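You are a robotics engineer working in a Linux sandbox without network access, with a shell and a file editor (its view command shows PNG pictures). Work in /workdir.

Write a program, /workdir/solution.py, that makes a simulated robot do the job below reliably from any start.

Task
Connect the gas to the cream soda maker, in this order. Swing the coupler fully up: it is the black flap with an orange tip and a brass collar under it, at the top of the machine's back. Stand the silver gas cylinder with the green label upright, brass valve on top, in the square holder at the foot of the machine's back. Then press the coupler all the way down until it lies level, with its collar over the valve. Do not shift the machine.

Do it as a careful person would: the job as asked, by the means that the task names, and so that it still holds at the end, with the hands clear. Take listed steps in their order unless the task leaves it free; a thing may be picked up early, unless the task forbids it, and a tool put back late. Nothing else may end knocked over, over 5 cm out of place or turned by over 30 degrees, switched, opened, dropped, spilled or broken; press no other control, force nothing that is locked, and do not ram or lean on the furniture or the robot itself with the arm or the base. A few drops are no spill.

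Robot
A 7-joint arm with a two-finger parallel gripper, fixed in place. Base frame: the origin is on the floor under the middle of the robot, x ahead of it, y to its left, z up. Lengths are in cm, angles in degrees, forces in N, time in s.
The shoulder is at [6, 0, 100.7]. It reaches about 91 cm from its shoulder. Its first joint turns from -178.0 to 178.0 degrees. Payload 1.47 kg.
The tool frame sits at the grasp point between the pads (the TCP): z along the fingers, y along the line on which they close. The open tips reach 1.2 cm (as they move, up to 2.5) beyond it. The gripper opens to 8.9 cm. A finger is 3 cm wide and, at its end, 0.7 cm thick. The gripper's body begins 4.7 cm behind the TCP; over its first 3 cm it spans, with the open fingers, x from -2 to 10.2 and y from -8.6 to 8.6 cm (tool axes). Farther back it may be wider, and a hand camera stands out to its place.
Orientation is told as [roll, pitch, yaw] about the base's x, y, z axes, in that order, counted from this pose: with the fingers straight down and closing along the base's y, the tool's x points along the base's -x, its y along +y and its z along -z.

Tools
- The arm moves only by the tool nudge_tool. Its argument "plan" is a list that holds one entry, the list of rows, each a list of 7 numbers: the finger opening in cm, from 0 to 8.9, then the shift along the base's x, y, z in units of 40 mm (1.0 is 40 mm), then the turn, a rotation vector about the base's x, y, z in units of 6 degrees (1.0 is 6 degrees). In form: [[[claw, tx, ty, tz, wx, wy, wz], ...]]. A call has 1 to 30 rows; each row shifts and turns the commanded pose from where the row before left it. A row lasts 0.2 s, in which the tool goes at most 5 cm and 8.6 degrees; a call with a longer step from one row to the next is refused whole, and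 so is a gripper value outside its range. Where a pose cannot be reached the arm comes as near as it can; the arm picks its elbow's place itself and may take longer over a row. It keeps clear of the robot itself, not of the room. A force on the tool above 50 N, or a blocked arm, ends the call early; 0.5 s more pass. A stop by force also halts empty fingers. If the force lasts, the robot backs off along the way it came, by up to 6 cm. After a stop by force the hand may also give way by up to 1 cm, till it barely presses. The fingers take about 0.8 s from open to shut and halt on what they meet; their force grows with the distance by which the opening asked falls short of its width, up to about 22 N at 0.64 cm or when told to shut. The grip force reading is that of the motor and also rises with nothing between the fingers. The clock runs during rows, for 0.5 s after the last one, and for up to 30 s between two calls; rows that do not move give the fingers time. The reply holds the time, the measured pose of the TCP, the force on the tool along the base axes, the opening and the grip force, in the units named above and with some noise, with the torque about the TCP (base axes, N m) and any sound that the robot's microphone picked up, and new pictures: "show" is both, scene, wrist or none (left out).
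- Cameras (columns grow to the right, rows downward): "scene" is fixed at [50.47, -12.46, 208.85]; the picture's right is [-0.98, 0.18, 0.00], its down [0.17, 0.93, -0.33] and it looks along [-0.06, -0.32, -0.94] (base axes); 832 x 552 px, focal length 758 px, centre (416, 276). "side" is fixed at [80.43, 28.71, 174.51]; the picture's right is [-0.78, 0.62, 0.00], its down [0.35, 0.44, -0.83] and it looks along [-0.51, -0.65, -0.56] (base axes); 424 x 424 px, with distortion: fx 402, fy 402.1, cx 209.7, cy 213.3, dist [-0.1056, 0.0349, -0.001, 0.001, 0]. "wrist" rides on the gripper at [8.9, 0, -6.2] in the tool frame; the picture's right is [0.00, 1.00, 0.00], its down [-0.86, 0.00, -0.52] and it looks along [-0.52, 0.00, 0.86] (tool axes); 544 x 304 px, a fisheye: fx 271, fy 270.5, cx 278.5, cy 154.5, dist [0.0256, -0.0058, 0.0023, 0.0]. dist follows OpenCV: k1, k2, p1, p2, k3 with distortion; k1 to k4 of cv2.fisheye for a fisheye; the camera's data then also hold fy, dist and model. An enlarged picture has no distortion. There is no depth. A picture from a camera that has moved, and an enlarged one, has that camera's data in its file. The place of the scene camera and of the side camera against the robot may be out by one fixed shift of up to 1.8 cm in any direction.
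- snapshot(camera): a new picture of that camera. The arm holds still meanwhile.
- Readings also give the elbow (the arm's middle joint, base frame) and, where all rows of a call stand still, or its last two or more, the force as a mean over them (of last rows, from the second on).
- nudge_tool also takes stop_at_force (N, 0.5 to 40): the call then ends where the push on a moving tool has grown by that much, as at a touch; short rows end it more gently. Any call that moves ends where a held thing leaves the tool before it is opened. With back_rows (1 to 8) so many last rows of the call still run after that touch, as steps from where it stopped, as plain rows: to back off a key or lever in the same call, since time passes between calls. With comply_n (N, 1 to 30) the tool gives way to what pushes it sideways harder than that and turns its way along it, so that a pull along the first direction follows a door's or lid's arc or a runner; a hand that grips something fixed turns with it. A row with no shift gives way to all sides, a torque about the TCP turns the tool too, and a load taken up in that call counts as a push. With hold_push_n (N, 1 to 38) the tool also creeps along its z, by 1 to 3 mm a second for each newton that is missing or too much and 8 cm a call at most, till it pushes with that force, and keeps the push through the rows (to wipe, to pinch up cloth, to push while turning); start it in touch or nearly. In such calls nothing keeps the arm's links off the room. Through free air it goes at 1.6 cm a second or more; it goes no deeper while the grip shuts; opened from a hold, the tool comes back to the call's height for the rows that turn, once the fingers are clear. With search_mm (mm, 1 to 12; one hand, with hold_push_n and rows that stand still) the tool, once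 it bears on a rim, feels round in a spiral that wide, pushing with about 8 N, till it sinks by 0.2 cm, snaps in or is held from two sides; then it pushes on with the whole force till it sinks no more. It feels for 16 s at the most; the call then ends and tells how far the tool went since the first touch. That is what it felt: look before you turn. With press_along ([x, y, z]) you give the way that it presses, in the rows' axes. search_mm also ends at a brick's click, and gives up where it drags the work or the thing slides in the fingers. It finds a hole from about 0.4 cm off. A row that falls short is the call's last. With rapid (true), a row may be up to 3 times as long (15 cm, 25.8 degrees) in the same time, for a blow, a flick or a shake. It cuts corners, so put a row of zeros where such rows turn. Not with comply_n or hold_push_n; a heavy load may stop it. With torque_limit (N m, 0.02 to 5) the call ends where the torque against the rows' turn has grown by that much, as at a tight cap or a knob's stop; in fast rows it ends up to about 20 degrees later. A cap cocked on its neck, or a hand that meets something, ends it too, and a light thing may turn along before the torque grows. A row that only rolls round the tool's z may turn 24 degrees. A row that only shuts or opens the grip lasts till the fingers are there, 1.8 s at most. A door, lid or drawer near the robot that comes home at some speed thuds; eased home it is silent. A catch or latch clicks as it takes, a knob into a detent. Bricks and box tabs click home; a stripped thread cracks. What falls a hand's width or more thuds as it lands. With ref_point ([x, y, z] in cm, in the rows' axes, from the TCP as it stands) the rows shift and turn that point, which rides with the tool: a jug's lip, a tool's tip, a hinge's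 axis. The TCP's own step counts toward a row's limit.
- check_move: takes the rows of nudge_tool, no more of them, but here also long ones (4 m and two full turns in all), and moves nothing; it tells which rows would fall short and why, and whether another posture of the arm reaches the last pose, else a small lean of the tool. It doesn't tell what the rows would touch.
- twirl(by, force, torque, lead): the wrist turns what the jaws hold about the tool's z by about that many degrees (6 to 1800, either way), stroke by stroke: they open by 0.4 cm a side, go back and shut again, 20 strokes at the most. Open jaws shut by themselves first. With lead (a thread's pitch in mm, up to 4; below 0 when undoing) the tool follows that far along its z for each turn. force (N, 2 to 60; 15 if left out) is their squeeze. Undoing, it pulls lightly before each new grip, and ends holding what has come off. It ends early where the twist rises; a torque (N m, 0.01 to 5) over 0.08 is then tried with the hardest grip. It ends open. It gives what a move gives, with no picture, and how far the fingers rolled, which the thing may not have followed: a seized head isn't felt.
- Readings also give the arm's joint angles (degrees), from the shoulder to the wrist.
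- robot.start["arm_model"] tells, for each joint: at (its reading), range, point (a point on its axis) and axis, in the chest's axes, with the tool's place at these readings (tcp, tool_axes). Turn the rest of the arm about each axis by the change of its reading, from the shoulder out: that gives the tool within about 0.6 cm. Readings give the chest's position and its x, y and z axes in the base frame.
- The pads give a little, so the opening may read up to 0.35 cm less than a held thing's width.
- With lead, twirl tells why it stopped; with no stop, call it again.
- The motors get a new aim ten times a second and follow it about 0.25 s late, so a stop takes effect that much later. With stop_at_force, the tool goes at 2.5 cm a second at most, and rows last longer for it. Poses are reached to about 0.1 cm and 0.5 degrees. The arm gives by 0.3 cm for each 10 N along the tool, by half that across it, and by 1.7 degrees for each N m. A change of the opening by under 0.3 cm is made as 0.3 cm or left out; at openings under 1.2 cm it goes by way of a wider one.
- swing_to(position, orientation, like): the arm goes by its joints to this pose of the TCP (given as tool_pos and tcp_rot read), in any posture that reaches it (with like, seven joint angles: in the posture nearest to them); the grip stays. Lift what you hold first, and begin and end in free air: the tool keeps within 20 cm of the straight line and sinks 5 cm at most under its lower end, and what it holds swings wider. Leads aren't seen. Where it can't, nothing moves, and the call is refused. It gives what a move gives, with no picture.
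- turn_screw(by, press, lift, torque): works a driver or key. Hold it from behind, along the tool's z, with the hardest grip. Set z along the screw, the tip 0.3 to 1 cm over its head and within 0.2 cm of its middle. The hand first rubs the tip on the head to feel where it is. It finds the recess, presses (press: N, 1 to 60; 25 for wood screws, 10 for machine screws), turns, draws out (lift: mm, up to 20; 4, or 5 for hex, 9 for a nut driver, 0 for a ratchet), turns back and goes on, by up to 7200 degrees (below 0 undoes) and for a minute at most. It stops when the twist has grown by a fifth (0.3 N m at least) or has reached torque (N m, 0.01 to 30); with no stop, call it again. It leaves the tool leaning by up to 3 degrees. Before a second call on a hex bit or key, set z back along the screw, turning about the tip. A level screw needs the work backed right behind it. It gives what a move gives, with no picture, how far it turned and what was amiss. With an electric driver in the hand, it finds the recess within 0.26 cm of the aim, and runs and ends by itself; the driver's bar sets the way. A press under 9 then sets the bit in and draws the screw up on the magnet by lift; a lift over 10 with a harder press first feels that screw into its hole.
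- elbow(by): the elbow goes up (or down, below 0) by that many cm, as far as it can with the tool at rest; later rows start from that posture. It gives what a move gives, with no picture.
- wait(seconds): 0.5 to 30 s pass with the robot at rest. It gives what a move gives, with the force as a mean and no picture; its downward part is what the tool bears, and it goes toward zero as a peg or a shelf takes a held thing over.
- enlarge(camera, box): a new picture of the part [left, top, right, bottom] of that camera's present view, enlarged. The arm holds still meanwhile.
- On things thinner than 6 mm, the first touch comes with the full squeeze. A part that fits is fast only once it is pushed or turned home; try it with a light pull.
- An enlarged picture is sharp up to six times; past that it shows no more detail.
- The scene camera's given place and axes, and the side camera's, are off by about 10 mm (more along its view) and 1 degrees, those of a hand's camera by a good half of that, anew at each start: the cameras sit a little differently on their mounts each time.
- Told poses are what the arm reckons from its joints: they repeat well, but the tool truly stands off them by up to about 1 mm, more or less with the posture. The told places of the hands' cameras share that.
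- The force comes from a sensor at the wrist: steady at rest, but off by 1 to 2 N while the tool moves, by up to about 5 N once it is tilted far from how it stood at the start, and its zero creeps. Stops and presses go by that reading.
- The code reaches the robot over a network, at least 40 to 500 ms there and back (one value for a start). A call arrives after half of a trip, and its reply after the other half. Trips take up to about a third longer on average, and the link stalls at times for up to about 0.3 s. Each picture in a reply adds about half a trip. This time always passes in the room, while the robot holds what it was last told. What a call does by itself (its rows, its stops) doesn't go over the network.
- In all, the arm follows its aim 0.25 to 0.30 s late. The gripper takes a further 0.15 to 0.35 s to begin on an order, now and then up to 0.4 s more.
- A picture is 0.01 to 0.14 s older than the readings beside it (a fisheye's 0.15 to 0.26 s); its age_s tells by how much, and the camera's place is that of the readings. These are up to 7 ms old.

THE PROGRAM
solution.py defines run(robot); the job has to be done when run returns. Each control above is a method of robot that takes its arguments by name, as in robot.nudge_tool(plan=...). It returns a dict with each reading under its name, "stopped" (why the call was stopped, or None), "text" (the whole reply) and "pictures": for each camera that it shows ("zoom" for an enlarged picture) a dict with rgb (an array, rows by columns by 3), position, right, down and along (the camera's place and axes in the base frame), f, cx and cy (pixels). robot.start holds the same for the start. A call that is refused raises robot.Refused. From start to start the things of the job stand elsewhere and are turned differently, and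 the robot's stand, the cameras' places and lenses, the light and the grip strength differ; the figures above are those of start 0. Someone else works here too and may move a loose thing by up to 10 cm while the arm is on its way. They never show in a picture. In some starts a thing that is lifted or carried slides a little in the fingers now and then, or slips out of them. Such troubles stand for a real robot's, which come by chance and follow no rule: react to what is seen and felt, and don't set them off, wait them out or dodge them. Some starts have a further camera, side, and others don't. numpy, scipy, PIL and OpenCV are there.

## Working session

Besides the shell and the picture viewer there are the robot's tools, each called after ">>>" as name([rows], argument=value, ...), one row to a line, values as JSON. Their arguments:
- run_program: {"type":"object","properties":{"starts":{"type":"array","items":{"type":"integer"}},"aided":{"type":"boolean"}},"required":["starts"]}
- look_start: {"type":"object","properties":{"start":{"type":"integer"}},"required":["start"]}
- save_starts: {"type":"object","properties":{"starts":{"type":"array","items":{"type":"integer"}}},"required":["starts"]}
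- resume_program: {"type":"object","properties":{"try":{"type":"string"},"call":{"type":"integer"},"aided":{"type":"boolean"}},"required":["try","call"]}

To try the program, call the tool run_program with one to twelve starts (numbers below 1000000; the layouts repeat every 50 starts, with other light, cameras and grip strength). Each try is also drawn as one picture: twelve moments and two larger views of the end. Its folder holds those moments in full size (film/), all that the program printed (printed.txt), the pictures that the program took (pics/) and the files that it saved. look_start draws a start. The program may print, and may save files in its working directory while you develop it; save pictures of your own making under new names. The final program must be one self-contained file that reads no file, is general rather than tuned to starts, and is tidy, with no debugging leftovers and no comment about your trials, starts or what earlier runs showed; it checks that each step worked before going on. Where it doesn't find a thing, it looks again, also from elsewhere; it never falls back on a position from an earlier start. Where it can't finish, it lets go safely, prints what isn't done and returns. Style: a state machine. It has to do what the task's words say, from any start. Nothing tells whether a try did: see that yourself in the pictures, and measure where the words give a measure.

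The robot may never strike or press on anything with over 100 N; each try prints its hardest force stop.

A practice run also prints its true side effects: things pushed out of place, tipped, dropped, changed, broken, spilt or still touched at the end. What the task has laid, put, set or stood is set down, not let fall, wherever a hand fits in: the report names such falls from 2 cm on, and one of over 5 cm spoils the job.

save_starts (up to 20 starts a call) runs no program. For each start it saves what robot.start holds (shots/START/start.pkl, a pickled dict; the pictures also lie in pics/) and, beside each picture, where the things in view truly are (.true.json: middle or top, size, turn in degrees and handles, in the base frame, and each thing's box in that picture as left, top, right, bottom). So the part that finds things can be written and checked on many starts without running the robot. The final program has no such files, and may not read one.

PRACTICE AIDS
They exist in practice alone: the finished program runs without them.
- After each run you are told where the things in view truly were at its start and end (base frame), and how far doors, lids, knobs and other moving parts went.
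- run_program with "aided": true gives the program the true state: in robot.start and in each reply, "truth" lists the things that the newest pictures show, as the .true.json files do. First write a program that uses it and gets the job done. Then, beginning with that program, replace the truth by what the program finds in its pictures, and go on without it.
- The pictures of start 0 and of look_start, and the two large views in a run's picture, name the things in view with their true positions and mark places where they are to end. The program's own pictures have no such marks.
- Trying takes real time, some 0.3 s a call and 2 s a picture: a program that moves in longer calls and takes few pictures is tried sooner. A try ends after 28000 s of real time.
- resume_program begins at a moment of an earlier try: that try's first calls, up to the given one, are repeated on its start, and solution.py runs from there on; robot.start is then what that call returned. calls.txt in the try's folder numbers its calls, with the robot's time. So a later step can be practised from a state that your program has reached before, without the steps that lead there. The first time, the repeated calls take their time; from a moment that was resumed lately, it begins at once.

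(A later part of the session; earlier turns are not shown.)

```bash
cd /workdir/dev; cat src/a_geometry.py src/b_shapes.py
```

```text
"""Connects the gas cylinder to the cream soda maker.

The machine and the cylinder are found by fitting their outlines to camera pictures; the same fit
calibrates the cameras. A state machine then swings the coupler up with the closed fingers, stands
the cylinder in the holder and presses the coupler home, checking each step before the next.

Lengths are in cm, angles in degrees and forces in N. The machine frame has its origin on the table
under the middle of the holder, x along the coupler's hinge, y out of the machine's back and z up.
"""
import itertools
from collections import Counter, namedtuple
from enum import Enum, auto

import cv2
import numpy as np
from scipy.spatial.distance import cdist
from scipy.spatial.transform import Rotation

# ------------------------------------------------------------------------------------------------
# Geometry
# ------------------------------------------------------------------------------------------------

X, Y, Z = np.eye(3)


def norm(v):
    return np.linalg.norm(v, axis=-1)


def dot(a, b):
    return np.sum(a * b, axis=-1)


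def unit(v):
    return v / np.maximum(norm(v), 1e-9)[..., None]


def apply(matrix, v):
    return np.einsum("...ij,...j->...i", matrix, v)


def turn(axis, degrees=1.0):
    """Rotation matrices for the rotation vectors axis * degrees."""
    vectors = np.asarray(axis, float) * np.asarray(degrees, float)[..., None]
    matrices = Rotation.from_rotvec(vectors.reshape(-1, 3), degrees=True).as_matrix()
    return matrices.reshape(vectors.shape + (3,))


def turn_between(a, b):
    """The rotation vector that takes orientation a to orientation b."""
    return Rotation.from_matrix(b @ a.T).as_rotvec(degrees=True)


def angle_about(axis, a, b):
    """The angle about the axis that brings direction a round to direction b."""
    sine, cosine = dot(axis, np.cross(a, b)), dot(a, b) - dot(a, axis) * dot(b, axis)
    return np.degrees(np.arctan2(sine, cosine))


def tilt_of(axis):
    return float(np.degrees(np.arccos(np.clip(axis[2], -1, 1))))


def heading_of(direction):
    return float(np.degrees(np.arctan2(direction[1], direction[0])))


def wrap(degrees):
    return (degrees + 180) % 360 - 180


def grid(*ranges):
    return np.stack(np.meshgrid(*ranges, indexing="ij"), -1).reshape(-1, len(ranges))


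def basis(first, toward):
    """Axes that begin with a direction; the second one is as near to `toward` as it can be."""
    third = unit(np.cross(first, toward))
    return np.column_stack([first, np.cross(third, first), third])


def aim(heading, dip=0.0, roll=0.0):
    """Tool axes with the fingers along a heading, dipped below the level, the camera on top."""
    return turn(Z, heading) @ turn(Y, dip) @ np.column_stack([Z, -Y, X]) @ turn(Z, roll)


class Pose:
    """A place p with axes R. It maps points and other poses out of its own frame."""

    def __init__(self, p, R=np.eye(3)):
        self.p, self.R = np.asarray(p, float), R

    def __matmul__(self, other):
        return Pose(self.out(other.p), self.R @ other.R)

    def out(self, points):
        return np.asarray(points, float) @ self.R.T + self.p

    def into(self, points):
        return (np.asarray(points, float) - self.p) @ self.R

    def inverse(self):
        return Pose(-self.p @ self.R, self.R.T)

    def shifted(self, shift):
        return Pose(self.p + shift, self.R)

    def backed(self, distance):
        return self.shifted(-distance * self.R[:, 2])

    def steps_to(self, goal, step, angle):
        """Evenly spaced poses on the straight way to the goal, the goal included."""
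        shift, spin = goal.p - self.p, turn_between(self.R, goal.R)
        count = max(1, int(np.ceil(max(norm(shift) / step, norm(spin) / angle))))
        return [Pose(self.p + shift * k / count, turn(spin, k / count) @ self.R)
                for k in range(1, count + 1)]


def subdivide(corners, step, angle):
    """Closely spaced poses from the first corner through all the others."""
    steps = list(corners[:1])
    for pose in corners[1:]:
        steps += steps[-1].steps_to(pose, step, angle)
    return steps


# ------------------------------------------------------------------------------------------------
# Shapes of the machine, the cylinder and the hand
# ------------------------------------------------------------------------------------------------

class Edges:
    """Samples of an outline: places, directions along and across it, and whether each one shows.

    Where `sign` is set, the picture is brighter (+1) or darker (-1) on the side `across` points to.
    """

    def __init__(self, points, along, across, shown=True, sign=0.0):
        self.points, self.along, self.across = np.broadcast_arrays(points, along, across)
        self.shown = np.broadcast_to(shown, self.points.shape[:-1])
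        self.sign = np.broadcast_to(sign, self.points.shape[:-1])

    @staticmethod
    def line(start, end, across, sign=0.0):
        start, end = np.array(start, float), np.array(end, float)
        share = np.linspace(0.06, 0.94, int(norm(end - start) / 0.7))[:, None]
        return Edges(start + share * (end - start), unit(end - start), across, True, sign)

    @staticmethod
    def join(parts):
        vectors = [np.concatenate([getattr(part, name) for part in parts], -2)
                   for name in ("points", "along", "across")]
        flags = [np.concatenate([getattr(part, name) for part in parts], -1)
                 for name in ("shown", "sign")]
        return Edges(*vectors, *flags)

    @staticmethod
    def stack(parts):
        return Edges(*map(np.stack, zip(*(part.fields() for part in parts))))

    def fields(self):
        return self.points, self.along, self.across, self.shown, self.sign

    def picked(self, index):
        return Edges(*(field[index] for field in self.fields()))

    def placed(self, pose):
        return Edges(pose.out(self.points), self.along @ pose.R.T, self.across @ pose.R.T,
                     self.shown, self.sign)


class Box:
    """A box along the axes of its frame, with rounded edges."""

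    def __init__(self, low, high, radius=0.0, sign=0.0):
        self.low, self.high = np.array(low, float), np.array(high, float)
        self.radius, self.sign = radius, sign
        middle, half = (self.low + self.high) / 2, (self.high - self.low) / 2 - radius
        rows = []
        for k, first, second in itertools.product(range(3), (-1, 1), (-1, 1)):
            along, a, b = np.roll(np.eye(3), -k, axis=0) * [[1], [first], [second]]
            count = int(2 * half[k] / 0.7)
            rows += [(middle + half * (a + b + along * ((2 * i + 1) / count - 1)), along, a, b)
                     for i in range(count)]
        self.core, self.along, self.face_a, self.face_b = np.swapaxes(rows, 0, 1)

    def outline(self, eye):
        across = unit(np.cross(self.along, eye - self.core))
        across *= np.sign(dot(across, self.face_a + self.face_b))[:, None]
        shown = (dot(across, self.face_a) >= 0) & (dot(across, self.face_b) >= 0)
        return Edges(self.core + self.radius * across, self.along, across, shown, self.sign)

    def hides(self, eye, points):
        inset = 0.05 + 0.3 * self.radius
        rays = points - eye + 1e-9
        a, b = (self.low + inset - eye) / rays, (self.high - inset - eye) / rays
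        enters, leaves = np.minimum(a, b).max(-1), np.maximum(a, b).min(-1)
        return (enters < leaves) & (enters < 1) & (leaves > 0)

    def distance(self, points):
        beyond = np.maximum(self.low + self.radius - points, points - self.high + self.radius)
        return norm(np.maximum(beyond, 0)) - self.radius


class Balls:
    """A solid that is covered by balls, each given as x, y, z and radius."""

    def __init__(self, rows):
        self.rows = np.array(rows, float)
        self.centres, self.radii = self.rows[:, :3], self.rows[:, 3]

    def __add__(self, other):
        return Balls(np.vstack([self.rows, other.rows]))

    def placed(self, pose):
        return Balls(np.column_stack([pose.out(self.centres), self.radii]))

    def hides(self, eye, points):
        rays, offsets = points - eye, self.centres - eye
        depth = unit(rays) @ offsets.T
        hit = dot(offsets, offsets) - depth ** 2 < self.radii ** 2
        return (hit & (depth > 0) & (depth < norm(rays)[..., None])).any(-1)

    def distance(self, points):
        gaps = cdist(points.reshape(-1, 3), self.centres) - self.radii
        return gaps.min(1).reshape(points.shape[:-1])


class Lathe:
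    """A turned shape: pieces of wall ((height, radius) at both ends, samples) and rims."""

    def __init__(self, walls, rims):
        rows = [(h0 + s * (h1 - h0), r0 + s * (r1 - r0), (r1 - r0) / (h1 - h0), side)
                for (h0, r0), (h1, r1), count in walls
                for s in np.linspace(0.08, 0.92, count) for side in (-1, 1)]
        self.walls, self.rims = np.array(rows).T, rims

    def outline(self, eye, foot, axis):
        """The outline from the eye; foot and axis may hold many placings at once."""
        foot, axis = (v[..., None, :] for v in np.broadcast_arrays(foot, axis))
        rise = dot(eye - foot, axis)
        offset = eye - foot - rise[..., None] * axis
        near, distance = unit(offset), np.maximum(norm(offset), 1e-6)
        side = np.cross(axis, near)
        height, radius, slope, hand = self.walls
        cosine = (radius + slope * (rise - height)) / distance
        sine = hand * np.sqrt(np.maximum(1 - cosine ** 2, 0))
        out = near * cosine[..., None] + side * sine[..., None]
        parts = [Edges(foot + axis * height[:, None] + out * radius[:, None],
                       unit(axis + out * slope[:, None]), out, np.abs(cosine) < 0.95)]
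        for height, radius, facing, steepness in self.rims:
            arc = np.linspace(-1.2, 1.2, 7)[:, None]
            out = facing * (near * np.cos(arc) + side * np.sin(arc))
            parts.append(Edges(foot + axis * height + out * radius, np.cross(axis, out), out,
                               rise - height > steepness * distance))
        return Edges.join(parts)


def holder_edges():
    lines = [Edges.line((x, 4.5, 2), (x, 4.5, 12), X * np.sign(x)) for x in (-4.55, 4.55)]
    for x, y, z, sign in ((4.55, 4.5, 12, 0), (3.8, 3.75, 12, 1), (4.55, 4.5, 2, -1)):
        lines += [Edges.line((-x, -3, z), (-x, y, z), -X, sign),
                  Edges.line((x, -3, z), (x, y, z), X, sign),
                  Edges.line((-x, y, z), (x, y, z), Y, sign)]
    return Edges.join(lines)


# The worktop, and the camera mast on the robot's own stand, in the base frame.
TABLE_HEIGHT = 90.0
MAST = Balls([(-10.5, 15.5, z, 2.6) for z in range(80, 146, 3)] + [(-7, 20, 153, 10)])

# The machine's body, in the machine frame.
PLATE = Box((-6.9, -19.35, 0), (6.9, 5.4, 2), 0.6, sign=1)
COLUMN = Box((-5.47, -6.97, 0), (5.47, -3.98, 34), 1.3)
HEAD = Box((-5.5, -17.45, 29.4), (5.5, -3.95, 35), 1.95)
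NOZZLE = Box((-3.5, -19.5, 25.5), (3.5, -9, 30), 0.5)
BUTTON = Box((-2, -14.4, 34), (2, -10.4, 35.8), 0.5)
WALLS = (Box((-4.55, -4, 2), (-3.8, 4.5, 12)), Box((3.8, -4, 2), (4.55, 4.5, 12)),
         Box((-4.55, 3.75, 2), (4.55, 4.5, 12)))
HOLDER_EDGES = holder_edges()
HOLDER_FLOOR, HOLDER_RIM = 2.0, 12.0

# The arm works on its own side of the machine, and keeps out of whatever stands beyond it.
FAR_SIDE = Box((17, -70, 0), (90, 70, 45), 1.0)

# The coupler, in a frame on its hinge with y along the flap.
HINGE = np.array([0, -6.45, 35.7])
FLAP = Box((-1.95, -0.75, -0.6), (1.95, 8.97, 0.6), 0.38)
TIP = Box((-2, 8.6, -0.2), (2, 11.15, 0.65), 0.38)
COLLAR = Lathe([((-4.55, 2.45), (-1.2, 2.45), 5)], [(-4.55, 2.45, 1, -np.inf)])
COLLAR_BOX = Box((-2.45, 3.95, -4.55), (2.45, 8.85, 0), 1.2)
COLLAR_AT = np.array([0, 6.4, 0])
COUPLER_SHUT, COUPLER_OPEN = -3.0, 110.0

# The gas cylinder, from its foot up.
RADIUS, SHOULDER, NECK, LENGTH, VALVE_RADIUS = 3.0, 23.7, 27.0, 30.0, 1.06
VALVE_MIDDLE = 29.0
CYLINDER = Lathe(
    [((0, RADIUS), (12, RADIUS), 6), ((12, RADIUS), (SHOULDER, RADIUS), 12),
     ((SHOULDER, RADIUS), (NECK, 1.13), 6), ((NECK, VALVE_RADIUS), (LENGTH, VALVE_RADIUS), 4)],
    [(LENGTH, VALVE_RADIUS, -1, -np.inf), (NECK, VALVE_RADIUS, 1, -np.inf),
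     (SHOULDER, RADIUS, -1, 1.8), (0, RADIUS, 1, 0)])

# The arm, and the hand in the tool frame.
LINK_RADIUS = 7.5
WIDE_OPEN = 8.9
HAND_CAMERA = np.array([8.9, 0, -6.2])
HAND = Balls([(0, -2.2, -9.5, 4.3), (0, 2.2, -9.5, 4.3), (0, -2, -13, 4.5), (0, 2, -13, 4.5),
              (8.8, 0, -7.5, 3.2), (7, 0, -12, 3), (4.5, 0, -16, 3),
              (0, 0, -17, 5), (0, 0, -21, 5), (0, 0, -25, 5.5)])


def fingers(opening):
    tip = 0.8 - 1.3 * (opening / WIDE_OPEN) ** 2
    rows = ((0.3, tip, 1.7), (0.8, -1.5, 1.9), (1.6, -3.6, 2.1), (1.9, -6.2, 2.4))
    return Balls([(0, side * (opening / 2 + y), z, r) for y, z, r in rows for side in (-1, 1)])


class Machine:
    """The soda maker as it stands: x, y, z, yaw and the coupler's angle."""

    def __init__(self, state):
        self.state = np.array(state, float)
        self.frame = Pose(self.state[:3], turn(Z, self.state[3]))
        self.angle = self.state[4]
        self.coupler = self.frame @ Pose(HINGE, turn(X, self.angle))
        self.solids = [(self.frame, box) for box in (PLATE, COLUMN, HEAD, NOZZLE, BUTTON, *WALLS)]
        self.solids += [(self.coupler, box) for box in (FLAP, TIP, COLLAR_BOX)]

    def with_angle(self, angle):
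        return Machine([*self.state[:4], angle])

    def body_outline(self, eye):
        eye = self.frame.into(eye)
        parts = [box.outline(eye) for box in (PLATE, COLUMN, HEAD)] + [HOLDER_EDGES]
        return Edges.join(parts).placed(self.frame)

    def coupler_outline(self, eye):
        eye = self.coupler.into(eye)
        parts = [FLAP.outline(eye), TIP.outline(eye), COLLAR.outline(eye, COLLAR_AT, Z)]
        return Edges.join(parts).placed(self.coupler)

    def outline(self, eye):
        return Edges.join([self.body_outline(eye), self.coupler_outline(eye)])

    def hides(self, eye, points):
        return np.any([box.hides(at.into(eye), at.into(points)) for at, box in self.solids], 0)

    def distance(self, points):
        solids = [*self.solids, (self.frame, FAR_SIDE)]
        return np.min([box.distance(at.into(points)) for at, box in solids], 0)


class Cylinder:
    """The gas cylinder: the middle of its foot, and the direction to its valve."""

    def __init__(self, foot, axis=Z):
        self.foot, self.axis = np.asarray(foot, float), np.asarray(axis, float)

    @property
    def lies(self):
        return tilt_of(self.axis) > 45

    def at(self, height):
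        return self.foot + height * self.axis

    def placed(self, pose):
        return Cylinder(pose.out(self.foot), pose.R @ self.axis)

    def outline(self, eye):
        return CYLINDER.outline(eye, self.foot, self.axis)

    def balls(self):
        rows = [(h, RADIUS + 0.2) for h in np.linspace(2.5, SHOULDER - 0.7, 10)] + [(28.5, 1.7)]
        return Balls([(*self.at(height), radius) for height, radius in rows])
```

```bash
cd /workdir/dev; cat src/c_arm.py
```

```text
# ------------------------------------------------------------------------------------------------
# The arm: postures that follow a route, and the moves themselves
# ------------------------------------------------------------------------------------------------

class Setback(Exception):
    """A step did not go as planned."""


def link_centres(points):
    """The middles of balls that cover the upper arm and forearm, from points on the joints."""
    shoulder, elbow, wrist = points[:, 1], points[:, 3], points[:, 4]
    upper_arm = [shoulder + share * (elbow - shoulder) for share in (0.4, 0.7)]
    forearm = [elbow + share * (wrist - elbow) for share in np.linspace(0, 1, 6)]
    return np.stack(upper_arm + forearm, 1)


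class Kinematics:
    """The arm's joints, from the robot's own description of them."""

    def __init__(self, start):
        model = start["arm_model"]
        chest = Pose(start["chest position"], np.array(start["chest axes"]).T)
        self.zero, self.limits = np.array(model["at"]), np.array(model["range"])
        self.points = chest.out(model["point"])
        self.axes = unit(np.array(model["axis"]) @ chest.R.T)
        self.tool = chest @ Pose(model["tcp"], np.array(model["tool_axes"]).T)
        self.shoulder = self.points[1]

    def forward(self, joints):
        """The tool's places and axes, and a point on each joint, for rows of joint angles."""
        R, p, points = np.eye(3), np.zeros((len(joints), 3)), []
        for axis, point, angles in zip(self.axes, self.points, (joints - self.zero).T):
            points.append(apply(R, point) + p)
            R = R @ turn(axis, angles)
            p = points[-1] - apply(R, point)
        return apply(R, self.tool.p) + p, R @ self.tool.R, np.stack(points, 1)

    def poses(self, joints):
        return list(map(Pose, *self.forward(np.array(joints))[:2]))

    def postures(self, pose):
        """All postures that reach the pose, sampled along the angle of the last joint."""
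        axis, point, shoulder = self.axes, self.points, self.shoulder
        moved = pose @ self.tool.inverse()
        last = np.arange(*self.limits[6], 2.0) - self.zero[6]
        unroll = turn(axis[6], -last)
        reach = moved.out(point[6] + unroll @ (point[4] - point[6])) - shoulder
        wrist_axes = moved.R @ unroll

        bends = np.linspace(*self.limits[3], 200) - self.zero[3]
        spans = norm(point[3] + turn(axis[3], bends) @ (point[4] - point[3]) - shoulder)
        folded = slice(None, spans.argmax(), -1)
        bend = np.interp(norm(reach), spans[folded], bends[folded])
        within = (norm(reach) < spans.max() - 0.7) & (norm(reach) > spans[-1])
        elbow = turn(axis[3], bend)

        line = unit(reach)
        at_rest = unit(point[3] + elbow @ (point[4] - point[3]) - shoulder)
        normal = unit(np.cross(at_rest, line))
        aligned = turn(normal, angle_about(normal, at_rest, line))
        forearm, pitch_axis = aligned @ elbow @ axis[4], wrist_axes @ axis[5]
        spread = norm(np.cross(forearm, line)) * norm(np.cross(pitch_axis, line))
        cosine = -dot(forearm, line) * dot(pitch_axis, line) / np.maximum(spread, 1e-9)
        within &= np.abs(cosine) <= 1

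        found = []
        for swivel_side, lean in itertools.product((-1, 1), repeat=2):
            swivel = swivel_side * np.degrees(np.arccos(np.clip(cosine, -1, 1)))
            upper = turn(line, angle_about(line, forearm, pitch_axis) + swivel) @ aligned
            wrist = np.swapaxes(upper @ elbow, 1, 2) @ wrist_axes
            fifth = angle_about(axis[4], axis[5], wrist @ axis[5])
            sixth = angle_about(axis[5], axis[4] @ wrist, axis[4])
            first = angle_about(axis[0], axis[1], lean * np.cross(axis[0], upper @ axis[2]))
            rest = turn(axis[0], -first) @ upper
            second = angle_about(axis[1], axis[2], rest @ axis[2])
            third = angle_about(axis[2], axis[1] @ rest, axis[1])
            changes = np.column_stack([first, second, third, bend, fifth, sixth, last])
            found.append(wrap(changes + self.zero)[within])
        found = np.concatenate(found)
        return found[self.margin(found) > 3]

    def margin(self, joints):
        return np.minimum(joints - self.limits[:, 0], self.limits[:, 1] - joints).min(-1)


Options = namedtuple("Options", "joints cost")
NO_OPTIONS = Options(np.zeros((0, 7)), np.zeros(0))


def either(choices):
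    return Options(*map(np.concatenate, zip(*choices)))


def chains(stages):
    """The cheapest chain of close postures from each option of the first stage, with its cost."""
    longest_step = 36.0
    joints, total = stages[-1]
    found = joints[:, None]
    for joints, cost in reversed(stages[:-1]):
        if len(found) == 0 or len(joints) == 0:
            return np.zeros((0, len(stages), 7)), np.zeros(0)
        step = cdist(joints, found[:, 0])
        through = np.where(step < longest_step, step * (1 + step / 40), np.inf) + total
        total = cost + through.min(1)
        found = np.concatenate([joints[:, None], found[through.argmin(1)]], 1)
        found, total = found[np.isfinite(total)], total[np.isfinite(total)]
    return found, total


def onward(stages, surcharge=0.0):
    """Those options of the first stage from which all the later stages can be gone through."""
    found, total = chains(stages)
    return Options(found[:, 0], total + surcharge)


def connections(start, goals, reach, chance):
    """Ways from the start to the goals, the first ones first, by random trees that grow to meet."""

    def grow(tree, target):
        branch = tree[norm(np.array([branch[-1] for branch in tree]) - target).argmin()]
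        tree.append([*branch, reach(branch[-1], target)])
        return tree[-1][-1]

    def shortened(way):
        if len(way) <= 2:
            return way
        skip = next(k for k in reversed(range(1, len(way)))
                    if k == 1 or reach(way[0], way[k]) is way[k])
        return [way[0], *shortened(way[skip:])]

    forth, back = [[start]], []
    for round_ in range(1200):
        if round_ % 40 == 0 and round_ // 40 < len(goals):
            goal = goals[round_ // 40]
            back.append([goal])
            if reach(start, goal) is goal:
                yield [start, goal]
        first, second = (forth, back) if round_ % 2 else (back, forth)
        near = first[chance.integers(len(first))][-1]
        tip = grow(first, near + chance.normal(0, chance.uniform(8, 30), 7))
        if grow(second, tip) is tip:
            yield shortened(forth[-1] + back[-1][-2::-1])


class Planner:
    """Picks postures that keep clear of the room, of the robot itself and of the joints' limits.

    `hand` covers what moves with the tool; on free ways it stays `headroom` above the table.
    """

    def __init__(self, kinematics, obstacles, hand, headroom=22.0):
        self.kinematics, self.obstacles = kinematics, [MAST, *obstacles]
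        self.hand, self.headroom = hand, headroom

    def gap(self, centres, radii, table_margin=0.0):
        """The least gap between each row of balls and the room."""
        gaps = [thing.distance(centres) for thing in self.obstacles]
        gaps.append(centres[..., 2] - TABLE_HEIGHT - table_margin)
        return (np.min(gaps, 0) - radii).min(-1)

    def hand_gap(self, pose):
        return self.gap(pose.out(self.hand.centres), self.hand.radii)

    def arm_gaps(self, hand_centres, points):
        """The least gap between the arm and the room, or between the arm and the hand."""
        links = link_centres(points)
        trunk = np.concatenate([points[:, 1:2], points[:, 1:2] - 12 * Z, links[:, :3]], 1)
        to_hand = norm(hand_centres[..., None, :] - trunk[:, None]).min(-1) - self.hand.radii
        return np.minimum(self.gap(links, LINK_RADIUS, 2.5), to_hand.min(-1) - LINK_RADIUS)

    def options(self, pose):
        """Clear postures at a pose; the cost favours a high elbow and room everywhere."""
        hand_gap = self.hand_gap(pose)
        joints = self.kinematics.postures(pose) if hand_gap > 0.8 else ()
        if len(joints) == 0:
            return NO_OPTIONS
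        points = self.kinematics.forward(joints)[2]
        gaps = np.minimum(self.arm_gaps(pose.out(self.hand.centres), points), hand_gap)
        elbow_rise = points[:, 3, 2] - points[:, 1, 2]
        shortfalls = (0.5 * (30 - elbow_rise), 4 * (24 - elbow_rise), 3 * (5 - gaps),
                      50 - joints[:, 3], 25 - self.kinematics.margin(joints))
        return Options(joints[gaps > 0], np.maximum(shortfalls, 0).sum(0)[gaps > 0])

    def among(self, poses):
        return either(map(self.options, poses))

    def along(self, corners):
        return [self.options(pose) for pose in subdivide(corners, 3.0, 8.0)]

    def room(self, joints):
        """For each posture: the tool's place; the hand's gap, the arm's gap, the hand's height."""
        places, axes, points = self.kinematics.forward(joints)
        hand = places[:, None] + self.hand.centres @ np.swapaxes(axes, 1, 2)
        height = (hand[..., 2] - self.hand.radii).min(1) - TABLE_HEIGHT
        gaps = self.gap(hand, self.hand.radii), self.arm_gaps(hand, points)
        return places, np.column_stack([*gaps, height])

    def corridor(self, ends, widening=0.0):
        """A rule that tells how far the joints may turn evenly from one posture toward another.

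        It asks for as much room as there is at the ends, and for more with the distance from them.
        """
        end_places, end_room = self.room(ends)
        lines = np.linspace(end_places[0], end_places[1:], 15).reshape(-1, 3)
        least_margin = min(self.kinematics.margin(ends).min(), 3) - 0.1

        def reach(start, target):
            joints = np.linspace(start, target, 3 + int(norm(target - start) / 4))
            places, room = self.room(joints)
            away = cdist(places, end_places)
            eased = end_room + widening * np.dstack([away, cdist(joints, ends) / 6, 0 * away])
            needed = np.minimum(eased.min(1), (6.5, 2.5, self.headroom)) - (0.7, 0.5, 2.0)
            clear = (room >= needed).all(1) & (cdist(places, lines).min(1) < 25)
            clear &= self.kinematics.margin(joints) >= least_margin
            return target if clear[1:].all() else joints[max(clear[1:].argmin() - 1, 0)]

        return reach

    def swings(self, start, end):
        """An even turn of the joints, cut into swings that each keep the tool fairly straight."""
        places = self.kinematics.forward(np.linspace(start, end, 15))[0]
        bulge = cdist(places, np.linspace(places[0], places[-1], 30)).min(1).max()
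        sag = places[[0, -1], 2].min() - places[:, 2].min()
        if bulge < 14 and sag < 3.5 and np.abs(end - start).max() < 130:
            return [end]
        middle = (start + end) / 2
        return self.swings(start, middle) + self.swings(middle, end)

    def free_way(self, start, goals, chance, shunned):
        """Postures that lead from `start` to one of the cheaper goals, by no shunned posture."""
        picked = []
        for goal in goals.joints[np.argsort(goals.cost + 0.7 * norm(goals.joints - start))]:
            if len(picked) < 16 and all(norm(goal - other) > 35 for other in picked + shunned):
                picked.append(goal)
        if not picked:
            raise Setback("the place is out of the arm's reach")
        reach = self.corridor(np.array([start, *picked]), widening=0.15)
        for corners in connections(start, picked, reach, chance):
            way = [joints for a, b in zip(corners, corners[1:]) for joints in self.swings(a, b)]
            if not shunned or cdist(way, shunned).min() > 15:
                return way
        raise Setback("there is no clear way for the arm")

    def stride(self, chain):
        """How far along the chain one even turn of the joints may go and keep the tool on it."""
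        poses = self.kinematics.poses(chain)
        for last in range(len(chain) - 1, 1, -1):
            places, axes, _ = self.kinematics.forward(np.linspace(chain[0], chain[last], 12))
            line = subdivide(poses[:last + 1], 0.5, 1.5)
            off = np.hypot(cdist(places, [pose.p for pose in line]),
                           12 * cdist(axes.reshape(-1, 9), [pose.R.ravel() for pose in line]))
            if off.min(1).max() < 1.0:
                start, end = ends = np.array([chain[0], chain[last]])
                if self.corridor(ends)(start, end) is end:
                    return last
        return 1


class Arm:
    """Moves the tool and keeps the newest readings."""

    FINGERS_DOWN = np.diag([-1.0, 1.0, -1.0])

    def __init__(self, robot):
        self.robot, self.kinematics = robot, Kinematics(robot.start)
        self.grip, self.chance = WIDE_OPEN, np.random.default_rng(0)
        self.read(robot.start)
        self.commanded, self.set_out_from = self.pose, self.joints
        self.unlucky = []         # postures from which a step went wrong

    def read(self, reply):
        axes = Rotation.from_euler("xyz", reply["tcp_rot"], degrees=True).as_matrix()
        self.pose = Pose(reply["tool_pos"], axes @ self.FINGERS_DOWN)
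        self.joints = np.array(reply["joint angles"])
        self.force, self.torque = np.array(reply["force"]), np.array(reply["torque"])
        self.opening, self.stopped = reply["width"], reply["stopped"]

    def is_at(self, pose):
        return norm(self.pose.p - pose.p) < 0.8 and norm(turn_between(self.pose.R, pose.R)) < 3

    def send(self, rows, **limits):
        rows = [[float(value) for value in (self.grip, *row)] for row in rows]
        self.read(self.robot.nudge_tool(plan=[rows], **limits))

    def set_fingers(self, opening):
        if opening != self.grip:
            self.grip = opening
            self.send([np.zeros(6)])

    def settle(self):
        self.read(self.robot.wait(seconds=0.5))

    def line(self, poses, speed, **limits):
        """Goes straight from pose to pose at a speed in cm/s; False if it did not get there."""
        steps = subdivide([self.commanded, *poses], speed / 5, min(speed / 2, 7.0))
        rows = [[*(b.p - a.p) / 4, *turn_between(a.R, b.R) / 6] for a, b in zip(steps, steps[1:])]
        for first in range(0, len(rows), 30):
            self.send(rows[first:first + 30], **limits)
            self.commanded = steps[min(first + 30, len(rows))]
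            if self.stopped or not self.is_at(self.commanded):
                self.commanded = self.pose
                return False
        return True

    def move(self, poses, speed, **limits):
        if not self.line(poses, speed, **limits):
            raise Setback(f"the hand was held up ({self.stopped or 'it fell short'})")

    def swing(self, joints):
        """Turns the joints evenly to a posture; False if the robot refuses to."""
        pose, = self.kinematics.poses([joints])
        xs, ys, zs = pose.R @ self.FINGERS_DOWN
        yaw, pitch = np.arctan2(ys[0], xs[0]), np.arctan2(-zs[0], np.hypot(xs[0], ys[0]))
        _, cosine, sine = np.cos(yaw) * ys - np.sin(yaw) * xs
        orientation = np.degrees([np.arctan2(-sine, cosine), pitch, yaw])
        try:
            self.read(self.robot.swing_to(position=pose.p.tolist(), like=joints.tolist(),
                                          orientation=orientation.tolist()))
        except self.robot.Refused:
            return False
        if self.stopped or not self.is_at(pose):
            self.commanded = self.pose
            raise Setback(f"a swing ended early ({self.stopped or 'it fell short'})")
        self.commanded = pose
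        return True

    def travel(self, planner, goals):
        """Swings by any clear way to one of the goals; it plans anew where the arm departs."""
        surcharge = sum(100 * (norm(goals.joints - joints) < 50) for joints in self.unlucky)
        goals, missed = Options(goals.joints, goals.cost + surcharge), []
        for _ in range(6):
            for joints in planner.free_way(self.joints, goals, self.chance, missed):
                if not self.swing(joints) or np.abs(self.joints - joints).max() > 12:
                    missed.append(joints)
                    break
            else:
                self.set_out_from = self.joints
                return
        raise Setback("the arm does not take the planned way")

    def follow(self, planner, stages):
        """Swings through the stages, keeping the tool close to the line through them."""
        found, _ = chains([Options(self.joints[None], 0.0), *stages])
        if len(found) == 0:
            raise Setback("the arm cannot go on from this posture")
        ahead = found[0, 1:]
        while len(ahead):
            count = planner.stride([self.joints, *ahead])
            if not self.swing(ahead[count - 1]):
                self.move(self.kinematics.poses(ahead[:count]), 6)
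            ahead = ahead[count:]
```

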